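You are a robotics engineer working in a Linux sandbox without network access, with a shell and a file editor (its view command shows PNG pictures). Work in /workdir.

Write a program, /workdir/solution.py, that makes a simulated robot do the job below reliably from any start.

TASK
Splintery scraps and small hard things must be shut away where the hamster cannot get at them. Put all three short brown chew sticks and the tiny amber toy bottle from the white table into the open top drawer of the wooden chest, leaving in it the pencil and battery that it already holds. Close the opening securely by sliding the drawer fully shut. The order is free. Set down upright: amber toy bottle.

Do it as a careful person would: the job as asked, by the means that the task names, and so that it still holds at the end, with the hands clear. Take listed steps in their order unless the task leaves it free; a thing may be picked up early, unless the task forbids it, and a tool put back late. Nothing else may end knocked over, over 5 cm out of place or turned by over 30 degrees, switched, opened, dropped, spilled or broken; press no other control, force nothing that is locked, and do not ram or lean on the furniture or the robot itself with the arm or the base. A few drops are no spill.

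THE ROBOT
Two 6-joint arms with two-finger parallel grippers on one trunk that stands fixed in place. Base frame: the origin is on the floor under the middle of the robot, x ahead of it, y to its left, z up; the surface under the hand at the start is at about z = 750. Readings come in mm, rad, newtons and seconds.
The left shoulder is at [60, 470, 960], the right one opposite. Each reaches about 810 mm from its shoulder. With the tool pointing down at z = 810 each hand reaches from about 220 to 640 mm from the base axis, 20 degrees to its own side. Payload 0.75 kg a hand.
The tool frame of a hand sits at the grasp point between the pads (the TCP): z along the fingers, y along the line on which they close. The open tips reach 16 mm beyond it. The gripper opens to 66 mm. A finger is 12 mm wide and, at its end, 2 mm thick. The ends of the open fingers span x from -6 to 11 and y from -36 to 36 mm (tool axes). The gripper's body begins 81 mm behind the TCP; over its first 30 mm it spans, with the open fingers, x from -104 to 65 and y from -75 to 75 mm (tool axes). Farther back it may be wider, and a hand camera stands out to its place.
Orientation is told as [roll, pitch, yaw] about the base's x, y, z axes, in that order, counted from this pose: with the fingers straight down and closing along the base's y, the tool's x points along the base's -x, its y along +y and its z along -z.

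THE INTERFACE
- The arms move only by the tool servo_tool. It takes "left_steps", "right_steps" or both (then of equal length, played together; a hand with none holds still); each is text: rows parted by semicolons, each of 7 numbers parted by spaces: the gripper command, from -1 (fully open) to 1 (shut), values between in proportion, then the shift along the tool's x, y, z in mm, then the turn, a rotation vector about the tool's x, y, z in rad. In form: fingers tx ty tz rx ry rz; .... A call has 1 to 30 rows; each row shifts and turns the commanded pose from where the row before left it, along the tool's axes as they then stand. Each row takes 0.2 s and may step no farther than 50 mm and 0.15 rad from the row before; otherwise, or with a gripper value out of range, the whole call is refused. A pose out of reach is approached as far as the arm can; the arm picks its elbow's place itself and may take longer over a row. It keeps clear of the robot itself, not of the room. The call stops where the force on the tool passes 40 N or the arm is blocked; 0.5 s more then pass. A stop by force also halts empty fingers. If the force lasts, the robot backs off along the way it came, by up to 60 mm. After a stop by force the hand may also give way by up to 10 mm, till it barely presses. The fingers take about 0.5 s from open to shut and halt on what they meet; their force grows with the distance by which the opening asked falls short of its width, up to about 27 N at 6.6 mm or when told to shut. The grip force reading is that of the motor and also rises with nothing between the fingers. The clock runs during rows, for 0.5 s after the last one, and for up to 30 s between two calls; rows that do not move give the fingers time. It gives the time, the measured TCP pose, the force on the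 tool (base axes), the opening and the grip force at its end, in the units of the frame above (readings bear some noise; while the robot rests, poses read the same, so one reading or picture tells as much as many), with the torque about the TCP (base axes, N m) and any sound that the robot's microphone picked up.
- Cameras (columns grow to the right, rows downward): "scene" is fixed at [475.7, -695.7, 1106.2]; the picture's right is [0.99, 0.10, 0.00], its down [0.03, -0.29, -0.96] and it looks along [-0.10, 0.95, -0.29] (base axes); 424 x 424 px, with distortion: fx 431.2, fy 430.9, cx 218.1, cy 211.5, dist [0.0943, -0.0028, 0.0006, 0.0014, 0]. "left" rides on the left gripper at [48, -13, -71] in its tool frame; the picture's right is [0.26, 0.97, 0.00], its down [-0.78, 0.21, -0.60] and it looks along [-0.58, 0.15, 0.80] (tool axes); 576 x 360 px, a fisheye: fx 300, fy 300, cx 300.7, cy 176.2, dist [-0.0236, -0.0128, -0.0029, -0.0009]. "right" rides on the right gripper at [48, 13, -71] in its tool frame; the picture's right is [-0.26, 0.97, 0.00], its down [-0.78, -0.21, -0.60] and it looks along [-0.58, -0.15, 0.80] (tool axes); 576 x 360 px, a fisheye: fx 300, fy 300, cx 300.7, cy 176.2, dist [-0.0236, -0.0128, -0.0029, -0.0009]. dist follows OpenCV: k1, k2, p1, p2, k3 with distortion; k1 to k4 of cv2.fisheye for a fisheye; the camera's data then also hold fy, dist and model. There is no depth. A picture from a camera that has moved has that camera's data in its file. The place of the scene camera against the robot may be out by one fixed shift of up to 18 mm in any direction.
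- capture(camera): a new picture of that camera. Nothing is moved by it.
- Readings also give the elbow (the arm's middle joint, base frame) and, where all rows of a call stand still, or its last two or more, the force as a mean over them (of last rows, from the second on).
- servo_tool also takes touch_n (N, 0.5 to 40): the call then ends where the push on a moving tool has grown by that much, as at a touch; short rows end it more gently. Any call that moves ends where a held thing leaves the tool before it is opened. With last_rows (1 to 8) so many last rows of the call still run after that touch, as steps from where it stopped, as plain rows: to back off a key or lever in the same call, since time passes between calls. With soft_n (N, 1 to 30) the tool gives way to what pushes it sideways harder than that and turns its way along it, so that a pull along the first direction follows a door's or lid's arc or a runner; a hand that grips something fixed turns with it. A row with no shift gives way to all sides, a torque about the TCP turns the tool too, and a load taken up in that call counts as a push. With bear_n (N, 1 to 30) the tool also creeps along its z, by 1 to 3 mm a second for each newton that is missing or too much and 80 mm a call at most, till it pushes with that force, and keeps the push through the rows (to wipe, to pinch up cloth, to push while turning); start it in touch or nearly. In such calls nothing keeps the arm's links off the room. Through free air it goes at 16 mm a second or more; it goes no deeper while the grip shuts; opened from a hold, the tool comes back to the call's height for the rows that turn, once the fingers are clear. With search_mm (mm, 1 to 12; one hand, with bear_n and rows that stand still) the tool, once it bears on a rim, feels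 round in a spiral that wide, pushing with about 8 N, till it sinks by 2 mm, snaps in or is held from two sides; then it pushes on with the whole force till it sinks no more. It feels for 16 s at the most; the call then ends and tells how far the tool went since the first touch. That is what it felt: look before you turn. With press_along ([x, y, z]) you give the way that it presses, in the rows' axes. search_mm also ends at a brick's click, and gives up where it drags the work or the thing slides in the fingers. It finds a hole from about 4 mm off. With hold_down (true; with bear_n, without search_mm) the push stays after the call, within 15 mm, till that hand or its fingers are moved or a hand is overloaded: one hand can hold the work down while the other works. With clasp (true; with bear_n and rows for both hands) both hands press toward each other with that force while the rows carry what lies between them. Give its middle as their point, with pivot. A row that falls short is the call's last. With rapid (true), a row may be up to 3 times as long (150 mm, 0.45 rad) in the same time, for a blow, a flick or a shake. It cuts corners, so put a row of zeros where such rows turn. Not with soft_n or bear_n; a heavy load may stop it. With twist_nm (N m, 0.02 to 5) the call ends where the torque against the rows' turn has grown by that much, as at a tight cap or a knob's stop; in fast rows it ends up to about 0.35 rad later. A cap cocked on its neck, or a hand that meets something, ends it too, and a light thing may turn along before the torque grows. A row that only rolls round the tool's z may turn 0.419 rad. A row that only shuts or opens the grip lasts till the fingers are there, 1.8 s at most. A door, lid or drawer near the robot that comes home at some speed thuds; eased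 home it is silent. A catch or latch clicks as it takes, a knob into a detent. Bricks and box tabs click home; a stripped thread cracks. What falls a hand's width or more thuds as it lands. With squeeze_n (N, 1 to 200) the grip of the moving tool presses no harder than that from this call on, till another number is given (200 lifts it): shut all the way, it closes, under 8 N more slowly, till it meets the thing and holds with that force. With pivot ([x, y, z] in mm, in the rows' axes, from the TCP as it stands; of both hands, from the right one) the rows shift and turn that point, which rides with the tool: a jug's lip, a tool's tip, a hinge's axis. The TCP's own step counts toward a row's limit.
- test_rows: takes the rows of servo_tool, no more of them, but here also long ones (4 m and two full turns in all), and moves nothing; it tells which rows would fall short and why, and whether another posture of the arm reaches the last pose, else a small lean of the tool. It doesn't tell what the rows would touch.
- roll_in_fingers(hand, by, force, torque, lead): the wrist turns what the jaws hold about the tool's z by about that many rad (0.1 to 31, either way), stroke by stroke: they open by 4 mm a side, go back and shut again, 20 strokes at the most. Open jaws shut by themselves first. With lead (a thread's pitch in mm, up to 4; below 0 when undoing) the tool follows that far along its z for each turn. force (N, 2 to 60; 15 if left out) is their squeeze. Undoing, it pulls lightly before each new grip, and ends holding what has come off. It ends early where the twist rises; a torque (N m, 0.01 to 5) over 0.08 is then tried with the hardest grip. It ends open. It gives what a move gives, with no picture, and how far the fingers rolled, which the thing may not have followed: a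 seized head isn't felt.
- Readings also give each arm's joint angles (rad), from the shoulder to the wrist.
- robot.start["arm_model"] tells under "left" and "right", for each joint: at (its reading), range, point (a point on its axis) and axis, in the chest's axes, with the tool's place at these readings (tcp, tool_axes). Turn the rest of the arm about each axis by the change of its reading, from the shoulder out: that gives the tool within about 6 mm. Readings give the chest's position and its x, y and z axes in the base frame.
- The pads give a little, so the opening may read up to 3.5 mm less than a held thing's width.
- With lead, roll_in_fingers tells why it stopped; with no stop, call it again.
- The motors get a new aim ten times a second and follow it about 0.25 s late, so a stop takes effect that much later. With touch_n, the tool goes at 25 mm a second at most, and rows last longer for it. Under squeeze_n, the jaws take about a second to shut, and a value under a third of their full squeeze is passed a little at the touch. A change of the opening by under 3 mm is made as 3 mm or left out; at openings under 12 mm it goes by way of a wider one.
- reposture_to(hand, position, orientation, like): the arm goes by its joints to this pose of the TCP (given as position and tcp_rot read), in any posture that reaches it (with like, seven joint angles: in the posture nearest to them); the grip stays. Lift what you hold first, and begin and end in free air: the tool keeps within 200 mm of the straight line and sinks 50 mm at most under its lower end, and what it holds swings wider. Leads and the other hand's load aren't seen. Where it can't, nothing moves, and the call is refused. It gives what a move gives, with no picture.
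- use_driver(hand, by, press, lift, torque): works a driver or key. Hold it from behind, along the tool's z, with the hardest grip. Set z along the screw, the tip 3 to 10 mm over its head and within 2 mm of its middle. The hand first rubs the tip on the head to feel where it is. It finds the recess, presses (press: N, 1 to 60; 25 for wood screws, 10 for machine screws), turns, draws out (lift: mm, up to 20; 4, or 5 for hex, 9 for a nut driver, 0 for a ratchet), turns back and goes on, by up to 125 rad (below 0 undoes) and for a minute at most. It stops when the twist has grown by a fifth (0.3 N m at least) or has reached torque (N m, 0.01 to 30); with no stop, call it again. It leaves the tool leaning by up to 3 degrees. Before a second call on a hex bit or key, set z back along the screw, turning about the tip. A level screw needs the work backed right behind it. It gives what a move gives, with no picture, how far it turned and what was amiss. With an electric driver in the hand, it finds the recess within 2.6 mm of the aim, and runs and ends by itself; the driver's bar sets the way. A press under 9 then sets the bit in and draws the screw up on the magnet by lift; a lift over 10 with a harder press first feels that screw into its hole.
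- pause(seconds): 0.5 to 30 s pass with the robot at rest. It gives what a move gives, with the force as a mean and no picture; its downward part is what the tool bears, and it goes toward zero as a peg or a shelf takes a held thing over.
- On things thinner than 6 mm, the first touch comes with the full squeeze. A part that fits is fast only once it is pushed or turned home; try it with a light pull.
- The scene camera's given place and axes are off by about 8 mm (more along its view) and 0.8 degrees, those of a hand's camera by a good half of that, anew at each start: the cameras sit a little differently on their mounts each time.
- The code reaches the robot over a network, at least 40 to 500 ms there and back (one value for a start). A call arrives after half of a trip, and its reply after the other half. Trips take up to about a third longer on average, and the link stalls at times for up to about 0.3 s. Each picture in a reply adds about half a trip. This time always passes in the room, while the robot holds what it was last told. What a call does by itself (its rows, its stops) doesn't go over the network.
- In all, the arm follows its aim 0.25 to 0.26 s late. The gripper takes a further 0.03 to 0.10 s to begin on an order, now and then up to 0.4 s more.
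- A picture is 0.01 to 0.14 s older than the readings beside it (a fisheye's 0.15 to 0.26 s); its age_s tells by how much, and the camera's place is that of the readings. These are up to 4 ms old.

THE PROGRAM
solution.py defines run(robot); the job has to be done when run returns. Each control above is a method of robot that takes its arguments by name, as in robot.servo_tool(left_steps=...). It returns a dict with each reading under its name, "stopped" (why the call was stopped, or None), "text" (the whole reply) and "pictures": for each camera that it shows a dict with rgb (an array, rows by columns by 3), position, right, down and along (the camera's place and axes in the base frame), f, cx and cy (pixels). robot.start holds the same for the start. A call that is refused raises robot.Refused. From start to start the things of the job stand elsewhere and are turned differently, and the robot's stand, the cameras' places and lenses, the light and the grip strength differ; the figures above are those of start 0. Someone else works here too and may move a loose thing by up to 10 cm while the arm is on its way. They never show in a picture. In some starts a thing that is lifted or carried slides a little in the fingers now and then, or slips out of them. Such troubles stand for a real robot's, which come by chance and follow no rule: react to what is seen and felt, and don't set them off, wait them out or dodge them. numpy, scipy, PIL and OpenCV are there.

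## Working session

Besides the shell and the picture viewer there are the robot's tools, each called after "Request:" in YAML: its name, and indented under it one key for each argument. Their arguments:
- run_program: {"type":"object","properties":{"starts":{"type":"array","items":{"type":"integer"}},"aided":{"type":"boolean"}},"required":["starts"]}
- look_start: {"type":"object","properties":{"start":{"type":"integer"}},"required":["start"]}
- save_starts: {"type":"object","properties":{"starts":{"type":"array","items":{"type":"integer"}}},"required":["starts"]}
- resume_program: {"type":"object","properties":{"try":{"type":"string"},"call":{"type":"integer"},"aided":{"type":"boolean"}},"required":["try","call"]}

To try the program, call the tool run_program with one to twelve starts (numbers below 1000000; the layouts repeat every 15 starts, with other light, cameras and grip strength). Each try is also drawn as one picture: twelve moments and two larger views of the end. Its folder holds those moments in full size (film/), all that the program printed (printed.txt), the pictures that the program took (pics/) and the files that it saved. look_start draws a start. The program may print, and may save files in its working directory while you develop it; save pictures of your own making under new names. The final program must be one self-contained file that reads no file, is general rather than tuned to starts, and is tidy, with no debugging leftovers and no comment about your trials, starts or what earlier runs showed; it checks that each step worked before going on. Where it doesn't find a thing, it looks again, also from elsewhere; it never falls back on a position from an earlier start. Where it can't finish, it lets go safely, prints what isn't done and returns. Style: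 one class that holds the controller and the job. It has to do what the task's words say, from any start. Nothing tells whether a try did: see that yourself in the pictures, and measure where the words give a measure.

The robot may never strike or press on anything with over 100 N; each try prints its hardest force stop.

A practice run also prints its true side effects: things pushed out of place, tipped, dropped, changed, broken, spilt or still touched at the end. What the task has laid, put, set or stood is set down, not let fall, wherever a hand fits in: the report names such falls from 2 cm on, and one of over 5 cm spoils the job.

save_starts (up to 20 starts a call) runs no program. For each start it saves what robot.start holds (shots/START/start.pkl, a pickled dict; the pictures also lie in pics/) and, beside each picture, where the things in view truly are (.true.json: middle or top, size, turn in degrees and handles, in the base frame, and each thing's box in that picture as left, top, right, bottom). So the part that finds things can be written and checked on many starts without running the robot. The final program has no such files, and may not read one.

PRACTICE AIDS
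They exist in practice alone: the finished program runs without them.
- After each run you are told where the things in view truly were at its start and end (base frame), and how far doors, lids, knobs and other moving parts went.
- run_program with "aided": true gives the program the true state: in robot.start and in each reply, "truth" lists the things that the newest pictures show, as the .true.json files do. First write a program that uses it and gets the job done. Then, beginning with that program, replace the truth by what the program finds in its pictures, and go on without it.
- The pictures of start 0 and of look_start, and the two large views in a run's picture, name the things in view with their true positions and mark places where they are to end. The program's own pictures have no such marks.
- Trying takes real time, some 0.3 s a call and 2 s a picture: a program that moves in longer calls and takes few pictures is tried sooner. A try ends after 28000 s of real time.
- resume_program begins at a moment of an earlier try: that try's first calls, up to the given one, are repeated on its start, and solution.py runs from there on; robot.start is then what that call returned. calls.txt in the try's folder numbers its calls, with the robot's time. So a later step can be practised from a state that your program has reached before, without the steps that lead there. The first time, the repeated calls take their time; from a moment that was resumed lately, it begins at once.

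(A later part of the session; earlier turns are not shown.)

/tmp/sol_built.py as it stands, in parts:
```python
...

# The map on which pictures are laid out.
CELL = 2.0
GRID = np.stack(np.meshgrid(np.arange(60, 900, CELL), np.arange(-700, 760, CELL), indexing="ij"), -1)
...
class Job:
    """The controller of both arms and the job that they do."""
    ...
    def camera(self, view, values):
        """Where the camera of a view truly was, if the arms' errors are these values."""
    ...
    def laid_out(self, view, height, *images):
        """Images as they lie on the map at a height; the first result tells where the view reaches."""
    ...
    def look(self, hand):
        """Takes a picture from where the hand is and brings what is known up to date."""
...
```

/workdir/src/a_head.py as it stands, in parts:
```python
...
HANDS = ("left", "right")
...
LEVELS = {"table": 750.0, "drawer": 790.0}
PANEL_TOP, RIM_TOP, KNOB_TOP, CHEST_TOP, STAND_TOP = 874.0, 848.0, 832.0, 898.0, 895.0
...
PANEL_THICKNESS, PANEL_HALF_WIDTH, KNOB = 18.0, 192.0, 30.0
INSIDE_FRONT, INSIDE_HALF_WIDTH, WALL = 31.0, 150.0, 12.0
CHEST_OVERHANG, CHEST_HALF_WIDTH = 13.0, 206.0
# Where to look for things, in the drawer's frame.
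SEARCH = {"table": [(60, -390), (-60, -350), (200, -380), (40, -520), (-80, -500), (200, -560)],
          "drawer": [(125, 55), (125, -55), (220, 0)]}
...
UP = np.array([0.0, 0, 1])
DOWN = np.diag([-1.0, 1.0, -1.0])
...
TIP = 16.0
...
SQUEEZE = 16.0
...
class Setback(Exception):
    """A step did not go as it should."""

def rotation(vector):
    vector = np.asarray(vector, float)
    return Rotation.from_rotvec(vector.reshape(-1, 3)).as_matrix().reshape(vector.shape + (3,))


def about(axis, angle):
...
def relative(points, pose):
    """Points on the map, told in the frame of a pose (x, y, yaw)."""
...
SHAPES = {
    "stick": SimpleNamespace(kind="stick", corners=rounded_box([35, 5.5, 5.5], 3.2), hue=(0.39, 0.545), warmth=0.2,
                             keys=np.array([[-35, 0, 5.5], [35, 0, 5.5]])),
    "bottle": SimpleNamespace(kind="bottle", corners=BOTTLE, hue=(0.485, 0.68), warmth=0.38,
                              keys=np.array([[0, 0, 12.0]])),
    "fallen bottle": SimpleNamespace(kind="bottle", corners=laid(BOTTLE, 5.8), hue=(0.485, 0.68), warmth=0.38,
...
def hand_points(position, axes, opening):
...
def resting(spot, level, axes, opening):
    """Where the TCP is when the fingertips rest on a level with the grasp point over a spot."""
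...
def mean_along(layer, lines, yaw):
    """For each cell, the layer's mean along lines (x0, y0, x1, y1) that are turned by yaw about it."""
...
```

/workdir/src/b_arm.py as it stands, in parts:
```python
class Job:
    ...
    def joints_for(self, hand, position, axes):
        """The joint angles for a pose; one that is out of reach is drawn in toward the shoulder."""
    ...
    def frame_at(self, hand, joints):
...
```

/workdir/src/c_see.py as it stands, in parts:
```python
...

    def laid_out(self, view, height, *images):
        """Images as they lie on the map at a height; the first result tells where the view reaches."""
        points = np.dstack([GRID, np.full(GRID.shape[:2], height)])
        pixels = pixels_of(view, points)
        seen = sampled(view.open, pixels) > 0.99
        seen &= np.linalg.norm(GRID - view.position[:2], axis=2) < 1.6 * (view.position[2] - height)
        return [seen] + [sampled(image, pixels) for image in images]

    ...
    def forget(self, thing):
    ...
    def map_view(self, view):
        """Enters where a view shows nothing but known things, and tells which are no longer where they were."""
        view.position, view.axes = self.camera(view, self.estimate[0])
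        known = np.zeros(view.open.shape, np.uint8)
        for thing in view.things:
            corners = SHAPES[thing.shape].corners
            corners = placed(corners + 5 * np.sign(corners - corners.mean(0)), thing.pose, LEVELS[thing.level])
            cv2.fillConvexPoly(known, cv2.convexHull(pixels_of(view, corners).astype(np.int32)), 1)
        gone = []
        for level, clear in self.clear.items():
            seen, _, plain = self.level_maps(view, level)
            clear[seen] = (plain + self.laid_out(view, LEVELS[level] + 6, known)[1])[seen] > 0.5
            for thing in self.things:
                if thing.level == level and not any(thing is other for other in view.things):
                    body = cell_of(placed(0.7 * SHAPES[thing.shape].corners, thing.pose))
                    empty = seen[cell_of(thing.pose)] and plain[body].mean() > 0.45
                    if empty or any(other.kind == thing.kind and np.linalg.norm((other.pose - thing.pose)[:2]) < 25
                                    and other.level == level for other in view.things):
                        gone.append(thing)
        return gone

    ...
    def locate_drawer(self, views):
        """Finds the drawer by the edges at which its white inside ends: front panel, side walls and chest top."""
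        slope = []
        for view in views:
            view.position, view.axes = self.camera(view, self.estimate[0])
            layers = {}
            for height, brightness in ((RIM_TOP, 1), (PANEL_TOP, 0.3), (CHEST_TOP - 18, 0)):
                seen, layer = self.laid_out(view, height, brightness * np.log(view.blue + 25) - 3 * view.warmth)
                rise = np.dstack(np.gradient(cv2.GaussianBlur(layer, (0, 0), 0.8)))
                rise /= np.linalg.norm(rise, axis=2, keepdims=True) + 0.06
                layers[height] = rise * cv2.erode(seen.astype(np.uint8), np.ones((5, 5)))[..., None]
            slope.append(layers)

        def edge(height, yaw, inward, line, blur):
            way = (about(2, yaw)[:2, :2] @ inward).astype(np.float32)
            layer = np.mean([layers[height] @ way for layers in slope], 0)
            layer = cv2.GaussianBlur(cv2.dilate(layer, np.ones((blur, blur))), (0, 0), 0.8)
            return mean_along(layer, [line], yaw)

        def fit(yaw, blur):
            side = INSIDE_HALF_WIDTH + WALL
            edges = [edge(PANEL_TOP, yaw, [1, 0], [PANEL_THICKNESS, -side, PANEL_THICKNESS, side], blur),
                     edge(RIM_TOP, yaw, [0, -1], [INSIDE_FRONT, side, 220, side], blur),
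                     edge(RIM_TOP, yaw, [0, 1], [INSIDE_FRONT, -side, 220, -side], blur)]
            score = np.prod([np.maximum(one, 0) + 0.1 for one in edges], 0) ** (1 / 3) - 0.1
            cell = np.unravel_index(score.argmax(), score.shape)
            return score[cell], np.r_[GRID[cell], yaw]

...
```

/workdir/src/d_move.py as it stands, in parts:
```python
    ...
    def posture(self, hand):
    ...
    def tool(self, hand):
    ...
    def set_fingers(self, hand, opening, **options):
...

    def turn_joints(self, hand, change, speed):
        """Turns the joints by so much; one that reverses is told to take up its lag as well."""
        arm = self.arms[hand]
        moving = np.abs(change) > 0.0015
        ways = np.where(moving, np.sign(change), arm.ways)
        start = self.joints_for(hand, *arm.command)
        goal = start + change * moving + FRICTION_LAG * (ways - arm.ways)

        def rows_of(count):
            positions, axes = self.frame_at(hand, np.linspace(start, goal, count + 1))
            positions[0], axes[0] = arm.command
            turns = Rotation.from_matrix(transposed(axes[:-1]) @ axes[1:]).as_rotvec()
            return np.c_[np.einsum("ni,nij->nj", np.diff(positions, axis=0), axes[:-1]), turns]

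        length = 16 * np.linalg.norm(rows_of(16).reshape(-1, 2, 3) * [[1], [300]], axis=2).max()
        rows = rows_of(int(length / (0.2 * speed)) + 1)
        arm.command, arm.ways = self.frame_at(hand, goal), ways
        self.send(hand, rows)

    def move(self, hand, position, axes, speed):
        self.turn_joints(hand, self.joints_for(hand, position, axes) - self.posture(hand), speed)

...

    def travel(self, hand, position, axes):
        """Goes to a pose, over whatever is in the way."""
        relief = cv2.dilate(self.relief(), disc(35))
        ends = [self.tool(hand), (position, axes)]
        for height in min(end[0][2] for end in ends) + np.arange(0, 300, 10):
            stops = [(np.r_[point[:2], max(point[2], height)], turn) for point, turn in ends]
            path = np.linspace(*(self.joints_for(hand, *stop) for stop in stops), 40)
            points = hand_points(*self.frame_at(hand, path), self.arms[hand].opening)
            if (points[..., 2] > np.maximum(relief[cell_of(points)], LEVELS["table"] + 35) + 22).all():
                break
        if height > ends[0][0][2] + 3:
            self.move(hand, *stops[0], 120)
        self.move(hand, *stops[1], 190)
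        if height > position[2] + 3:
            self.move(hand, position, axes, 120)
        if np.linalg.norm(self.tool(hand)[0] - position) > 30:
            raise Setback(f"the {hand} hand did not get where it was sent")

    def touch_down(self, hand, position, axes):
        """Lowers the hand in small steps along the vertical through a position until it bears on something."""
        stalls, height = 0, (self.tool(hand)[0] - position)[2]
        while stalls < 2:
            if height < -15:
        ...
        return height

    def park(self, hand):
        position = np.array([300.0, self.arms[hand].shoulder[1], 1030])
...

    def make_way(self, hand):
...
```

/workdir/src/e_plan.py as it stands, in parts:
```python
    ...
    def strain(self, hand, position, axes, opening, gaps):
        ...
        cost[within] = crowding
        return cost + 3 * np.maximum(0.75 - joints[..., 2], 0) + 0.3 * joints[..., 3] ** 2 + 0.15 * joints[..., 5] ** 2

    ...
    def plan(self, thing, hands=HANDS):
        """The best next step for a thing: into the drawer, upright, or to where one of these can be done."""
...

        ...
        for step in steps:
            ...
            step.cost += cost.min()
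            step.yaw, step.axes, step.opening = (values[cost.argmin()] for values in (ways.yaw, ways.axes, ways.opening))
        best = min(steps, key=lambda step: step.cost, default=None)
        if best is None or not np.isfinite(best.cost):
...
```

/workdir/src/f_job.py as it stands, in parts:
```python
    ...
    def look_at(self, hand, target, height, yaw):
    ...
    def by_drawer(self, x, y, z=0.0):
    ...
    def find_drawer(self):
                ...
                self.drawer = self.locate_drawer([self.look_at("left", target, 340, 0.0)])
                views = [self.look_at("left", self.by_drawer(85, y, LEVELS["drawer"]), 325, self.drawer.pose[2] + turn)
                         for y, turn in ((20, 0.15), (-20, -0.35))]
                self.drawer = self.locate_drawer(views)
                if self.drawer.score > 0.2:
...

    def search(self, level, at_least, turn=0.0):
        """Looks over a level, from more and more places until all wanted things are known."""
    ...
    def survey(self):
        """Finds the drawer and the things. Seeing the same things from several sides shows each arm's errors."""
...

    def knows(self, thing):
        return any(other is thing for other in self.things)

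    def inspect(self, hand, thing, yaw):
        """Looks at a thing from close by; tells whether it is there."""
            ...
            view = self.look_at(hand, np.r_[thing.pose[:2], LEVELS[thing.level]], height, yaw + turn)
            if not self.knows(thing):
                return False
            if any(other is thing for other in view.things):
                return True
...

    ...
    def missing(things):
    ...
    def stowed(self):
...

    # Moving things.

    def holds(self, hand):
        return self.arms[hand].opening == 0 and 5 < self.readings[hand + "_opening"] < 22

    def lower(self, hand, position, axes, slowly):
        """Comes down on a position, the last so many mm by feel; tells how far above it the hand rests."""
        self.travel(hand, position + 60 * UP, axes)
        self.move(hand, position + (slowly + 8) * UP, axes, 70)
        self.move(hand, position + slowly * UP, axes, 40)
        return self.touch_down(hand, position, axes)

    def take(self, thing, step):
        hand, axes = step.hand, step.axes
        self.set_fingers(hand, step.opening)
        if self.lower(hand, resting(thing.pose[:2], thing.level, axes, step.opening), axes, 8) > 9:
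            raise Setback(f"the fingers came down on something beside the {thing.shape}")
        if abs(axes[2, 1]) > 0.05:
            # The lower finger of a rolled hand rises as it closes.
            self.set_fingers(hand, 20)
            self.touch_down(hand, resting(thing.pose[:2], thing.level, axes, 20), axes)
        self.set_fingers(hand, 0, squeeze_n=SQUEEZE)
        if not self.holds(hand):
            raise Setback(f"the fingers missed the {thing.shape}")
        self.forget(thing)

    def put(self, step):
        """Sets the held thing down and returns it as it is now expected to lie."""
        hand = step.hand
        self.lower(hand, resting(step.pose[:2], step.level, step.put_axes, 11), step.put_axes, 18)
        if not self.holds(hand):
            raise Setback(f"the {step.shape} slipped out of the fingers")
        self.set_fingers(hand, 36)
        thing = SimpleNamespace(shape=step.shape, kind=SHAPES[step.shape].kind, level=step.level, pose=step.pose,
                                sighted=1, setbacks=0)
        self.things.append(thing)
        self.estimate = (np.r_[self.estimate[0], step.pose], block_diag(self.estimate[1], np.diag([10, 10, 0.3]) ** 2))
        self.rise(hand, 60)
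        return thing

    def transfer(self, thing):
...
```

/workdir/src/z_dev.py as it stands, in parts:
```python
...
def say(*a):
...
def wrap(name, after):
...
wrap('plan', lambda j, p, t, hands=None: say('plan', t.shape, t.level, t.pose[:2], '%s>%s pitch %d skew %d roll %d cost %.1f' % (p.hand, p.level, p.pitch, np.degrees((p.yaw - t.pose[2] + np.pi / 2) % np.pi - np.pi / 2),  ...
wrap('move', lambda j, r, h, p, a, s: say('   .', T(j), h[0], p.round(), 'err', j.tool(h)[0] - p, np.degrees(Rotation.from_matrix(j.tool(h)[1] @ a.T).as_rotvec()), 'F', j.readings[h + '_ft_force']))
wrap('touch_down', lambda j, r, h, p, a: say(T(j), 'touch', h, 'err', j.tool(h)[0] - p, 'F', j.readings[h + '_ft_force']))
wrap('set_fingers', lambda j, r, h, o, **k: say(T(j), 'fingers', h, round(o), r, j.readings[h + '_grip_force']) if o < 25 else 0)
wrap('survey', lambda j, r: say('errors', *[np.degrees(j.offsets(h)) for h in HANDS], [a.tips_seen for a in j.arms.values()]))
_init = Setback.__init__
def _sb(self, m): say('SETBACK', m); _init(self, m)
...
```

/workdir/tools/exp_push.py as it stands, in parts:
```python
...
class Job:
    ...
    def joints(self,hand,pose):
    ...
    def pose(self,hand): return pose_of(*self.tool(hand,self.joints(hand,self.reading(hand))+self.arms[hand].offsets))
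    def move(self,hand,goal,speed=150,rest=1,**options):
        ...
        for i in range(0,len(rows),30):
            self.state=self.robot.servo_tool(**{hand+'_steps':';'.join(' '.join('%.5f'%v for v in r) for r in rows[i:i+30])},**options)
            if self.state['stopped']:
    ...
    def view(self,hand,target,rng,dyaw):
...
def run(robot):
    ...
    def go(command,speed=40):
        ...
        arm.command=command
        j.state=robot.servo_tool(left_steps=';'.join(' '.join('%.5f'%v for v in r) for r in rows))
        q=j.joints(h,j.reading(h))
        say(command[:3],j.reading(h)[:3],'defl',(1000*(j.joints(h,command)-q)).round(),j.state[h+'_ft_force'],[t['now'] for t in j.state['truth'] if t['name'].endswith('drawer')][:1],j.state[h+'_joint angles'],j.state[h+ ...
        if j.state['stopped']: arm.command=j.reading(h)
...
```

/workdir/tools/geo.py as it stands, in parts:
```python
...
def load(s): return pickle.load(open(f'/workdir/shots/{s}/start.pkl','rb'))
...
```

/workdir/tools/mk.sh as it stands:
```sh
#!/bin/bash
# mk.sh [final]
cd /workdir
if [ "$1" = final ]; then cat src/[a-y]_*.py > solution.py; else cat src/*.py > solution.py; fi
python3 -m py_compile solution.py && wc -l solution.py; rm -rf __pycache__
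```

View /workdir/view/m1.png

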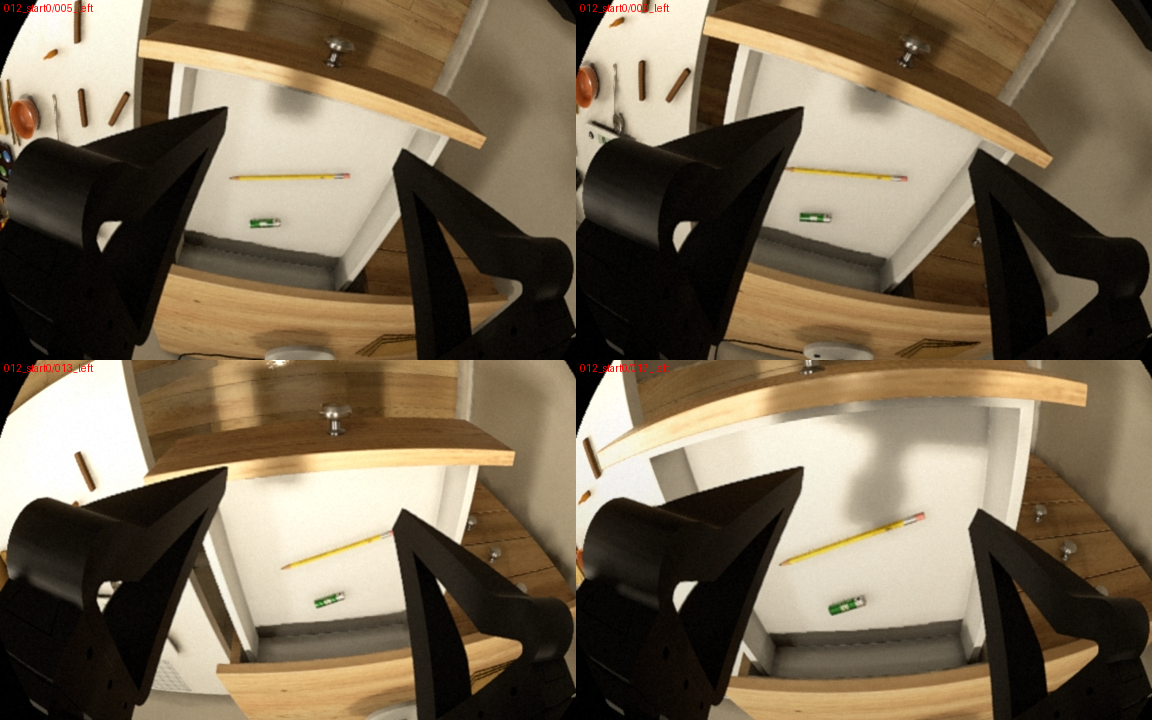

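```bash
cd /workdir; cat > tools/replay.py <<'E'
import sys,types,pickle,glob,time,json; sys.path.insert(0,'/workdir/tools')
import numpy as np, cv2
np.set_printoptions(precision=1,suppress=True,linewidth=200)
def build(*parts):
    m=types.ModuleType('sol'); src=''.join(open(f).read() for p in parts for f in sorted(glob.glob(f'/workdir/src/{p}_*.py')))
    open('/tmp/sol_built.py','w').write(src); exec(compile(src,'/tmp/sol_built.py','exec'),m.__dict__); return m
def log(run): return pickle.load(open(f'/workdir/runs/{run}/log.pkl','rb'))
def caps(run):
    """start, [(hand, picture, truth, call number)]"""
    L=log(run)
    if any(k=='cap' for k,r,e in L):
        return L[0][1],[(e[0],r['pictures'][e[0]],r.get('truth'),e[1]) for k,r,e in L if k=='cap' and e[0]!='scene']
    return L[0][1],[(e['camera'],r['pictures'][e['camera']],r.get('truth'),n) for n,(k,r,e) in enumerate(L) if k=='capture' and e['camera']!='scene']
OFF={0:(0,0),6:(-50,-50),1:(-50,-100),12:(-50,-100),13:(-50,-100),8:(-100,-150),5:(-150,-200),9:(0,250)}
def drawer_of(run): return np.array([415.,256])+OFF.get(int(run.split('start')[1].split('_')[0])%15,(-50,0))
E
cat > tools/t9.py <<'E'
from replay import *
import matplotlib; matplotlib.use('Agg'); import matplotlib.pyplot as plt
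S=build('a','b','c','d')
fig,ax=plt.subplots(3,2,figsize=(14,9))
for r,run in enumerate(sys.argv[1:]):
    st,C=caps(run); rb=types.SimpleNamespace(start=st); j=S.Job(rb); D=drawer_of(run); V=[]
    for h,p,T,n in C[:13]:
        rb.capture=lambda camera:{'pictures':{h:p}}; V.append(j.look(h))
    for v in V[:4]:
        v.position,v.axes=j.camera(v,j.estimate[0])
        seen,w,l=j.laid_out(v,877,v.warmth,v.light); m=seen&(abs(S.GRID[...,1]-D[1])<120)
        x=S.GRID[:,0,0]-D[0]
        ax[0,r].plot(x,(w*m).sum(1)/m.sum(1)); ax[1,r].plot(x,(l*m).sum(1)/m.sum(1))
    for a in ax[:2,r]: a.set_xlim(-50,400); a.grid()
    for k,rr,e in log(run):
        if k=='servo_tool':
            h='left' if 'left_steps' in e else 'right'; ax[2,r].plot(rr[h+'_joint angles'][3]-.197,np.linalg.norm(rr[h+'_ft_force']),'k.')
plt.tight_layout(); plt.savefig('/workdir/view/p1.png',dpi=80)
E
cd tools; python3 t9.py 012_start0 012_start2 2>&1 | grep -v -i warn | tail -5
```

```text
Traceback (most recent call last):
  File "/workdir/tools/t9.py", line 2, in <module>
    import matplotlib; matplotlib.use('Agg'); import matplotlib.pyplot as plt
    ^^^^^^^^^^^^^^^^^
ModuleNotFoundError: No module named 'matplotlib'
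```

View /workdir/view/p1.png

```text
The path /workdir/view/p1.png does not exist. Please provide a valid path.
```

```bash
cd /workdir; cat > tools/plot.py <<'E'
import numpy as np, cv2
COL=[(0,0,255),(0,160,0),(255,0,0),(0,0,0),(200,0,200),(0,160,200),(160,160,0)]
def plot(curves,xl,yl,title='',size=(640,300),dots=False,xt=None):
    im=np.full((size[1],size[0],3),255,np.uint8)
    X=lambda x:(np.asarray(x,float)-xl[0])/(xl[1]-xl[0])*(size[0]-40)+35; Y=lambda y:size[1]-18-(np.asarray(y,float)-yl[0])/(yl[1]-yl[0])*(size[1]-30)
    for x in (np.linspace(*xl,10) if xt is None else xt):
        cv2.line(im,(int(X(x)),0),(int(X(x)),size[1]-18),(220,)*3); cv2.putText(im,'%.3g'%x,(int(X(x))-10,size[1]-4),0,.35,(0,0,0))
    for y in np.linspace(*yl,6):
        cv2.line(im,(35,int(Y(y))),(size[0],int(Y(y))),(220,)*3); cv2.putText(im,'%.2g'%y,(0,int(Y(y))+4),0,.35,(0,0,0))
    for k,(x,y) in enumerate(curves):
        ok=np.isfinite(y); p=np.c_[X(x),Y(np.nan_to_num(y))][ok].astype(np.int32)
        if dots:
            for q in p: cv2.circle(im,tuple(map(int,q)),2,COL[k%7],-1)
        elif len(p): cv2.polylines(im,[p],False,COL[k%7],1,cv2.LINE_AA)
    cv2.putText(im,title,(45,12),0,.45,(0,0,0)); return im
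E
cat > tools/t9.py <<'E'
from replay import *
from plot import plot
import warnings; warnings.simplefilter('ignore')
S=build('a','b','c','d'); cols=[]
for r,run in enumerate(sys.argv[1:]):
    st,C=caps(run); rb=types.SimpleNamespace(start=st); j=S.Job(rb); D=drawer_of(run); V=[]
    for h,p,T,n in C[:13]:
        rb.capture=lambda camera:{'pictures':{h:p}}; V.append(j.look(h))
    W=[];Li=[]
    for v in V[:4]:
        v.position,v.axes=j.camera(v,j.estimate[0])
        seen,w,l=j.laid_out(v,877,v.warmth,v.light); m=seen&(abs(S.GRID[...,1]-D[1])<120)
        x=S.GRID[:,0,0]-D[0]
        W.append((x,(w*m).sum(1)/m.sum(1))); Li.append((x,(l*m).sum(1)/m.sum(1)))
    F=np.array([(rr[h+'_joint angles'][3]-.197,np.linalg.norm(rr[h+'_ft_force'])) for k,rr,e in log(run) if k=='servo_tool' for h in ['left' if 'left_steps' in e else 'right']])
    cols.append(np.vstack([plot(W,(-50,400),(-.1,.6),run+' warmth'),plot(Li,(-50,400),(0,1.5),'light'),plot([F.T],(.2,2),(0,50),'force/bend',dots=True)]))
cv2.imwrite('/workdir/view/p1.png',np.hstack(cols))
E
cd tools; python3 t9.py 012_start0 012_start2 2>&1 | tail -5
```

```text
(no output)
```

View /workdir/view/p1.png

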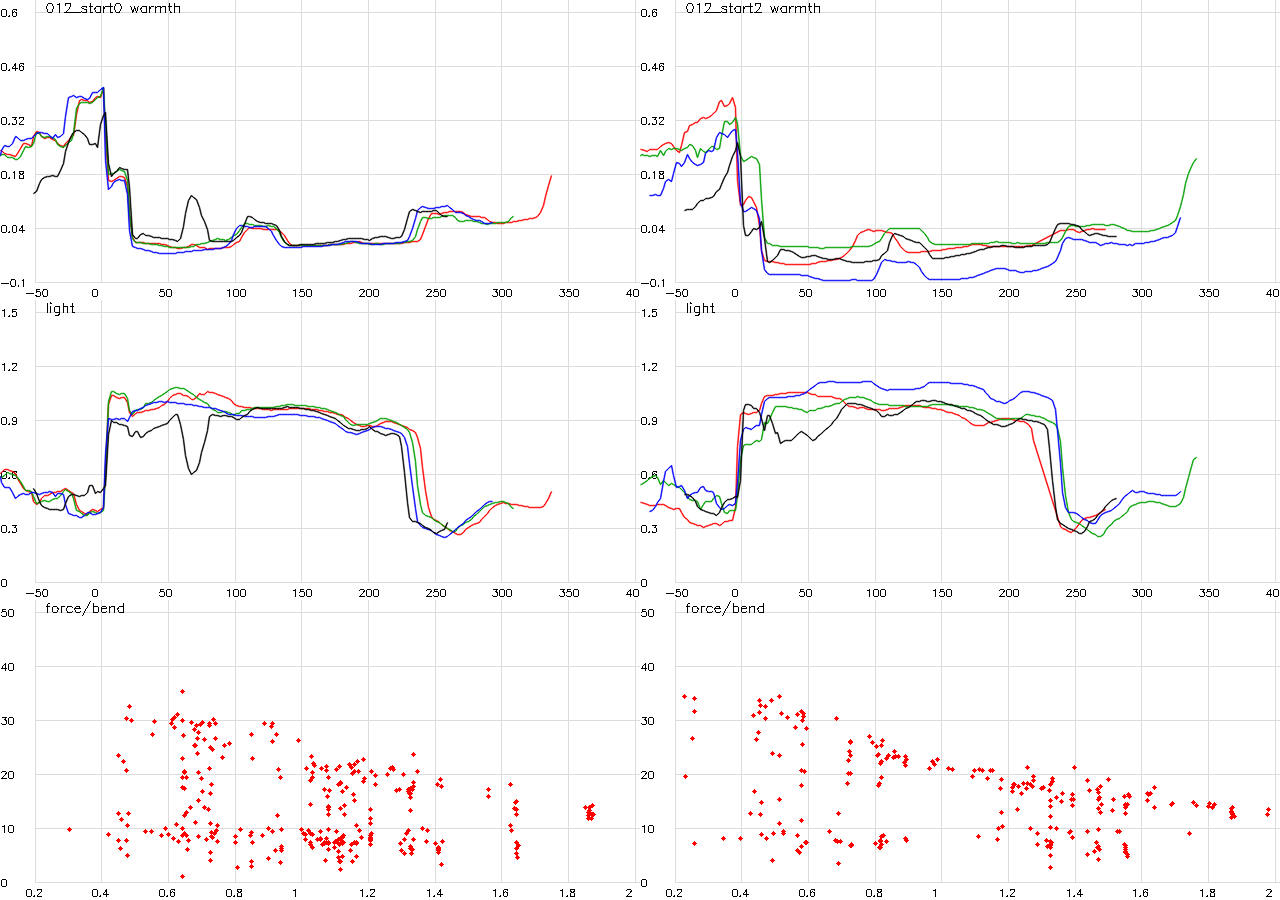

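```bash
cd /workdir; python3 - <<'E'
def sub(f,a,b,n=1):
    s=open(f).read(); assert a in s,(f,a); open(f,'w').write(s.replace(a,b) if n==0 else s.replace(a,b,n))
A,B,C,D,E,F='src/a_head.py','src/b_arm.py','src/c_see.py','src/d_move.py','src/e_plan.py','src/f_job.py'
sub(A,'''CHEST_OVERHANG, CHEST_HALF_WIDTH = 13.0, 206.0
''','''CHEST_OVERHANG, CHEST_HALF_WIDTH = 13.0, 206.0
TABLE_FRONT, TABLE_SIDE = -145.0, -256.0
''')
sub(A,'''def rotation(vector):''','''def among(thing, things):
    return any(other is thing for other in things)


def rotation(vector):''')
sub(C,"not any(thing is other for other in view.things)","not among(thing, view.things)")
sub(C,'''    def laid_out(self, view, height, *images):''','''    def laid_out(self, view, height, *images, slant=1.6):''')
sub(C,"< 1.6 * (view.position[2] - height)","< slant * (view.position[2] - height)")
sub(C,'''((RIM_TOP, 1), (PANEL_TOP, 0.3), (CHEST_TOP - 18, 0)):
                seen, layer = self.laid_out(view, height, brightness * np.log(view.blue + 25) - 3 * view.warmth)
''','''((RIM_TOP, 1), (PANEL_TOP, 1), (CHEST_TOP - 18, -1)):
                white = brightness * np.log(view.blue + 25) - 3 * view.warmth
                seen, layer = self.laid_out(view, height, white, slant=2.0)
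''')
sub(C,'''        def edge(height, yaw, inward, line, blur):''','''        def edge(height, yaw, inward, lines, blur):''')
sub(C,"return mean_along(layer, [line], yaw)","return mean_along(layer, lines, yaw)")
sub(C,"[PANEL_THICKNESS, -side, PANEL_THICKNESS, side], blur)","[[x, -side, x, side] for x in (0, PANEL_THICKNESS)], blur)")
sub(C,'''        """Finds the drawer by the edges at which its white inside ends: front panel, side walls and chest top."""''','''        """Finds the drawer by the top edges of its front panel and side walls, and how far in the chest begins."""''')
sub(C,'''            clear[seen] = (plain + self.laid_out(view, LEVELS[level] + 6, known)[1])[seen] > 0.5
''','''            clear[seen] = (plain + self.laid_out(view, LEVELS[level] + 6, known)[1])[seen] > 0.5
            if level == "table" and self.drawer:
                x, y = np.moveaxis(relative(GRID, self.drawer.pose), -1, 0)
                clear &= (x > TABLE_FRONT) & (y < TABLE_SIDE)
''')
# moving
sub(D,'''    def turn_joints(self, hand, change, speed):''','''    def turn_joints(self, hand, change, speed, take_up=True):''')
sub(D,"ways = np.where(moving, np.sign(change), arm.ways)","ways = np.where(moving & take_up, np.sign(change), arm.ways)")
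s=open(D).read(); i=s.index('    def move(self'); k=s.index('    def travel(')
s=s[:i]+'''    def move(self, hand, position, axes, speed, take_up=True):
        self.turn_joints(hand, self.joints_for(hand, position, axes) - self.posture(hand), speed, take_up)

    def shift(self, hand, way, speed=80, take_up=True):
        position, axes = self.tool(hand)
        self.move(hand, position + way, axes, speed, take_up)

'''+s[k:]
i=s.index('    def touch_down('); k=s.index('    def park(')
s=s[:i]+'''    def touch_down(self, hand, lowest):
        """Lowers the hand in small steps until it bears on something, and eases off; tells the TCP's height."""
        stalls, height = 0, self.tool(hand)[0][2]
        while stalls < 2:
            if height < lowest:
                raise Setback("there is nothing under the hand")
            self.shift(hand, -2.5 * UP, 30)
            before, height = height, self.tool(hand)[0][2]
            stalls = stalls + 1 if before - height < 0.9 else 0
        self.shift(hand, 4 * UP, 30, take_up=False)
        return height

'''+s[k:]
open(D,'w').write(s)
sub(E,"3 * np.maximum(0.75 - joints[..., 2], 0) + 0.3 * joints[..., 3] ** 2 + 0.15 * joints[..., 5] ** 2",
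 "20 * np.maximum(0.8 - joints[..., 2], 0) ** 2 + joints ** 2 @ [0, 0, 0, 0.3, 0, 0.15]")
sub(E,'''            step.yaw, step.axes, step.opening = (values[cost.argmin()] for values in (ways.yaw, ways.axes, ways.opening))
''','''            way = cost.argmin()
            step.yaw, step.axes, step.opening = ways.yaw[way], ways.axes[way], ways.opening[way]
''')
s=open(F).read()
s=s.replace('''                views = [self.look_at("left", self.by_drawer(85, y, LEVELS["drawer"]), 325, self.drawer.pose[2] + turn)
                         for y, turn in ((20, 0.15), (-20, -0.35))]
''','''                views = [self.look_at("left", self.by_drawer(x, y, LEVELS["drawer"]), 320, self.drawer.pose[2] + turn)
                         for x, y, turn in ((85, 20, 0.15), (85, -20, -0.35), (210, 0, -0.25))]
''')
s=s.replace('''    def knows(self, thing):
        return any(other is thing for other in self.things)

''','')
s=s.replace("self.knows(thing)","among(thing, self.things)").replace("any(other is thing for other in view.things)","among(thing, view.things)")
i=s.index('    # Moving things.')
s=s[:i]+'''    # Moving things.

    def holds(self, hand):
        return self.arms[hand].opening == 0 and 5 < self.readings[hand + "_opening"] < 22

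    def lower(self, hand, position, axes, by_feel):
        """Comes down on a position, the last so many mm by feel; tells how far above it the hand comes to rest."""
        self.travel(hand, position + 60 * UP, axes)
        for height in by_feel + np.array([14, 7, 0]):
            self.move(hand, position + height * UP, axes, 60)
            off = self.tool(hand)[0] - position
            if np.hypot(*off[:2]) < 1.5:
                break
        if off[2] > by_feel + 3:
            self.shift(hand, (by_feel - off[2]) * UP, 40)
        return self.touch_down(hand, position[2] - 15) - position[2]

    def take(self, thing, step):
        hand, axes = step.hand, step.axes
        position = resting(thing.pose[:2], thing.level, axes, step.opening)
        self.set_fingers(hand, step.opening)
        if self.lower(hand, position, axes, 10) > 9:
            raise Setback(f"the fingers came down on something beside the {thing.shape}")
        if abs(axes[2, 1]) > 0.12:
            # The lower finger of a rolled hand leaves the surface as it closes.
            self.set_fingers(hand, 20)
            self.touch_down(hand, position[2] - 15)
        self.set_fingers(hand, 0, squeeze_n=SQUEEZE)
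        if not self.holds(hand):
            raise Setback(f"the fingers missed the {thing.shape}")
        self.forget(thing)

    def put(self, hand, place, axes):
        """Sets the held thing down at a place (shape, level and pose); returns it as it should now lie."""
        self.shift(hand, 50 * UP)
        self.lower(hand, resting(place.pose[:2], place.level, axes, 11), axes, 18)
        if not self.holds(hand):
            raise Setback(f"the {place.shape} slipped out of the fingers")
        self.set_fingers(hand, 36)
        thing = SimpleNamespace(shape=place.shape, kind=SHAPES[place.shape].kind, level=place.level, pose=place.pose,
                                sighted=1, setbacks=0)
        self.things.append(thing)
        self.estimate = (np.r_[self.estimate[0], thing.pose], block_diag(self.estimate[1], np.diag([10, 10, 0.3]) ** 2))
        return thing

    def let_go(self, hand):
        """Opens the fingers, lowering first what they may still hold, and lifts the hand clear."""
        if self.holds(hand):
            with suppress(Setback):
                self.touch_down(hand, LEVELS["table"])
        self.set_fingers(hand, max(self.arms[hand].opening, 36))
        self.shift(hand, 60 * UP)

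    def transfer(self, thing):
        """Brings a thing one step on, and looks at how it then lies."""
        step = self.plan(thing)
        hand = step.hand
        if not self.inspect(hand, thing, step.yaw):
            return
        step = self.plan(thing, [hand])
        try:
            self.take(thing, step)
            try:
                thing = self.put(hand, step, step.put_axes)
            except Setback:
                if self.holds(hand):
                    self.put(hand, thing, step.axes)
                raise
        finally:
            self.let_go(hand)
        ahead = -step.put_axes[:, 0]
        self.inspect(hand, thing, np.arctan2(ahead[1], ahead[0]))

    def confirm(self):
        """Looks once more at everything that should be in the drawer; tells whether it all is."""
        sighted = [thing for view in self.search("drawer", 2) for thing in view.things]
        for thing in self.stowed():
            if not among(thing, sighted):
                self.inspect("left", thing, self.drawer.pose[2])
        return not self.missing(self.stowed())

    def stow(self):
        """Works until all wanted things are in the drawer. The bottle goes first, being easily knocked over."""
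        turns, setbacks = [0.3, -0.4, 0.8, -0.8, 0.0], 0
        for _ in range(40):
            kinds = self.missing(self.stowed())
            waiting = [thing for thing in self.things if thing.kind in kinds and not among(thing, self.stowed())]
            waiting.sort(key=lambda thing: (thing.setbacks // 2, thing.kind != "bottle",
                                            np.linalg.norm(thing.pose[:2] - self.arms["left"].shoulder[:2])))
            try:
                if not kinds:
                    if self.confirm():
                        return
                elif waiting and setbacks < 10:
                    self.transfer(waiting[0])
                elif turns and not waiting:
                    turn = turns.pop(0)
                    for level in LEVELS:
                        self.search(level, 0, turn)
                else:
                    return
            except Setback as setback:
                print("Setback:", setback)
                setbacks += 1
                for thing in waiting[:1]:
                    thing.setbacks += 1
'''
open(F,'w').write(s)
sub('src/z_dev.py',"wrap('move', lambda j, r, h, p, a, s:","wrap('move', lambda j, r, h, p, a, s, *x:")
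sub('src/z_dev.py',"wrap('touch_down', lambda j, r, h, p, a: say(T(j), 'touch', h, 'err', j.tool(h)[0] - p,","wrap('lower', lambda j, r, h, p, a, x: say(T(j), 'touch', h, '%.1f' % r, 'err', j.tool(h)[0] - p,")
sub('src/z_dev.py',"_init = Setback","""def dnow(j): return [t['now'] for t in j.robot.last_truth if t['name'].endswith('right craft chest drawer') and t['name'].startswith('top')]
wrap('stroke', lambda j, r, *a: say(T(j), 'stroke', np.round(a, 1), r, 'left %.1f' % j.drawer.travel, dnow(j), 'F', j.readings['left_ft_force']))
wrap('push', lambda j, r, *a: say('   .', T(j), 'push %.1f' % r, 'F', j.readings['left_ft_force'], dnow(j)))
_init = Setback""")
E
cat > src/g_shut.py <<'E'

    # Shutting the drawer. Friction in a straightening elbow reads as a push and would stop the arm early,
    # so the closed left fingers push in strokes that come from the wrist while the elbow stays as it is.

    def depth_of(self, position, axes):
        """How far the closed hand reaches past the drawer's front."""
        points = hand_points(position, axes, 0.0)
        return np.where(points[..., 2] < PANEL_TOP, relative(points, self.drawer.pose)[..., 0], -np.inf).max(-1)

    def pushing_postures(self, depth):
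        """Postures with growing lean in which the hand reaches so far past the drawer's front, beside the knob."""
        shoulder, yaw = self.arms["left"].shoulder, self.drawer.pose[2]
        height = 840 if self.drawer.travel > 150 else 795
        tip = self.by_drawer(depth, np.copysign(120, relative(shoulder, self.drawer.pose)[1]), height)
        heading = np.arctan2(*(tip - shoulder)[1::-1])
        axes = about(2, heading) @ about(1, -np.radians(np.arange(12, 47, 0.1))) @ about(2, yaw - heading) @ DOWN
        position = tip - TIP * axes[..., 2]
        position -= np.outer(self.depth_of(position, axes) - depth, about(2, yaw)[:, 0])
        return self.joints_for("left", position, axes)

    def push(self, change):
        """Pushes by a turn of the joints and moves the drawer's frame along; tells how far the hand went."""
        before = self.depth_of(*self.tool("left"))
        try:
            self.turn_joints("left", change, 30)
        finally:
            depth = self.depth_of(*self.tool("left"))
            self.drawer.pose[:2] = self.by_drawer(max(depth, 0), 0)[:2]
            self.drawer.travel -= max(depth, 0)
        return depth - before

    def stroke(self, length, by_feel):
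        """Pushes the drawer by a length, the last so many mm in small steps; tells whether it met a stop."""
        end = self.pushing_postures(length)
        end = end[end[:, 4] > 0.3][-1]
        start = self.pushing_postures(-15)
        start = start[np.abs(start[:, 2] - end[2]).argmin()]
        if self.depth_of(*self.tool("left")) > -40:
            self.move("left", *self.frame_at("left", start), 80)
        else:
            self.travel("left", *self.frame_at("left", start))
        per_mm = (end - start) / (length + 15)
        try:
            self.push(per_mm * max(length - by_feel - self.depth_of(*self.tool("left")), 0))
            stalls = 0
            for _ in range(int(by_feel / 2)):
                stalls = stalls + 1 if self.push(2.5 * per_mm) < 0.9 else 0
                if stalls == 2:
                    return True
        except Setback:
            return True
        return False

    def shut_drawer(self):
        """Tells whether the drawer has come to a stop at the chest, from which a further stroke does not move it."""
        self.make_way("left")
        self.park("left")
        self.set_fingers("left", 0)
        inward = about(2, self.drawer.pose[2])[:, 0]
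        shut = False
        for _ in range(16):
            left = self.drawer.travel
            with suppress(Setback):
                if left > 60:
                    self.stroke((left - 42) / np.ceil((left - 42) / 65), 0)
                elif self.stroke(max(left, 0) + 14, 30):
                    shut = left - self.drawer.travel < 1.5 and self.drawer.travel < 15
            with suppress(Setback):
                self.shift("left", -(60 if shut else 18) * inward, 60)
            if shut:
                break
        return shut
E
cat > src/y_run.py <<'E'

    def run(self):
        shut = False
        try:
            self.survey()
            self.stow()
            shut = self.shut_drawer()
        except (Setback, self.robot.Refused) as setback:
            print("Stopped:", setback)
        for hand in HANDS:
            with suppress(Setback, self.robot.Refused):
                if self.holds(hand):
                    self.let_go(hand)
                self.park(hand)
        undone = [f"a {kind} is not in the drawer as it should be" for kind in self.missing(self.stowed())]
        undone += [] if shut else ["the drawer is not shut"]
        print("Not done: " + "; ".join(undone) if undone else "Done: everything is in the drawer, and it is shut.")


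def run(robot):
    Job(robot).run()
E
tools/mk.sh; cat > tools/t10.py <<'E'
from replay import *
S=build('a','b','c','d')
for run in sys.argv[1:]:
    st,C=caps(run); rb=types.SimpleNamespace(start=st); j=S.Job(rb); D=drawer_of(run); V=[]
    for h,p,T,n in C[:13]:
        rb.capture=lambda camera:{'pictures':{h:p}}; V.append(j.look(h))
    for k in([0],[1,2],[1,2,3]):
        d=j.locate_drawer([V[i] for i in k]); print(run,k,d.pose[:2]-D,np.degrees(d.pose[2]).round(1),d.travel,'%.2f %.2f'%(d.score,d.chest))
E
cd tools; python3 t10.py 012_start0 012_start2; python3 t8.py 0 2 7 8
```

```text
1152 solution.py
012_start0 [0] [3. 0.] 0.0 341.0 0.50 0.38
012_start0 [1, 2] [3. 0.] 0.0 341.0 0.57 0.55
012_start0 [1, 2, 3] [5. 0.] 0.0 339.0 0.49 0.37
012_start2 [0] [-3. -2.] 0.5 339.0 0.30 0.45
012_start2 [1, 2] [-1. -2.] 1.0 341.0 0.49 0.60
012_start2 [1, 2, 3] [-1. -2.] 1.0 341.0 0.41 0.53
0 1.4s B: r>t p0 c4(-95,-296) l>d p5 c1(125,-56) | S: r>t p0 c5(-75,-296) l>d p-10 c2(105,24) | S: r>t p25 c7(-75,-296) l>d p5 c2(105,84) | S: l>d p35 s-30 r10 c13(245,64)
2 1.5s B: r>t p-10 c4(-85,-316) l>d p5 c1(115,24) | S: r>t p0 c4(-85,-316) l>d p5 c1(115,-56) | S: r>t p0 s0 r-5 c7(-65,-296) l>d p-5 c3(95,84) | S: r>t p40 s37 r14 c20(-5,-316) l>d p15 c4(235,64)
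7 1.5s B: l>d p5 c1(115,24) | S: r>t p20 s7 r0 c5(-85,-316) l>d p5 c1(115,-56) | S: r>t p35 s29 r9 c15(-45,-296) l>d p-5 c3(95,84) | S: r>t p10 c7(-105,-336) l>d p15 c4(235,64)
8 1.3s B: r>d p5 c4(105,-106) | S: r>d p30 c7(125,-26) | S: r>t p-5 c16(-35,-326) l>d p45 s-7 r5 c10(225,14) | S: r>t p20 s14 r5 c20(-35,-306) l>d p35 s14 r-9 c10(85,34)
```

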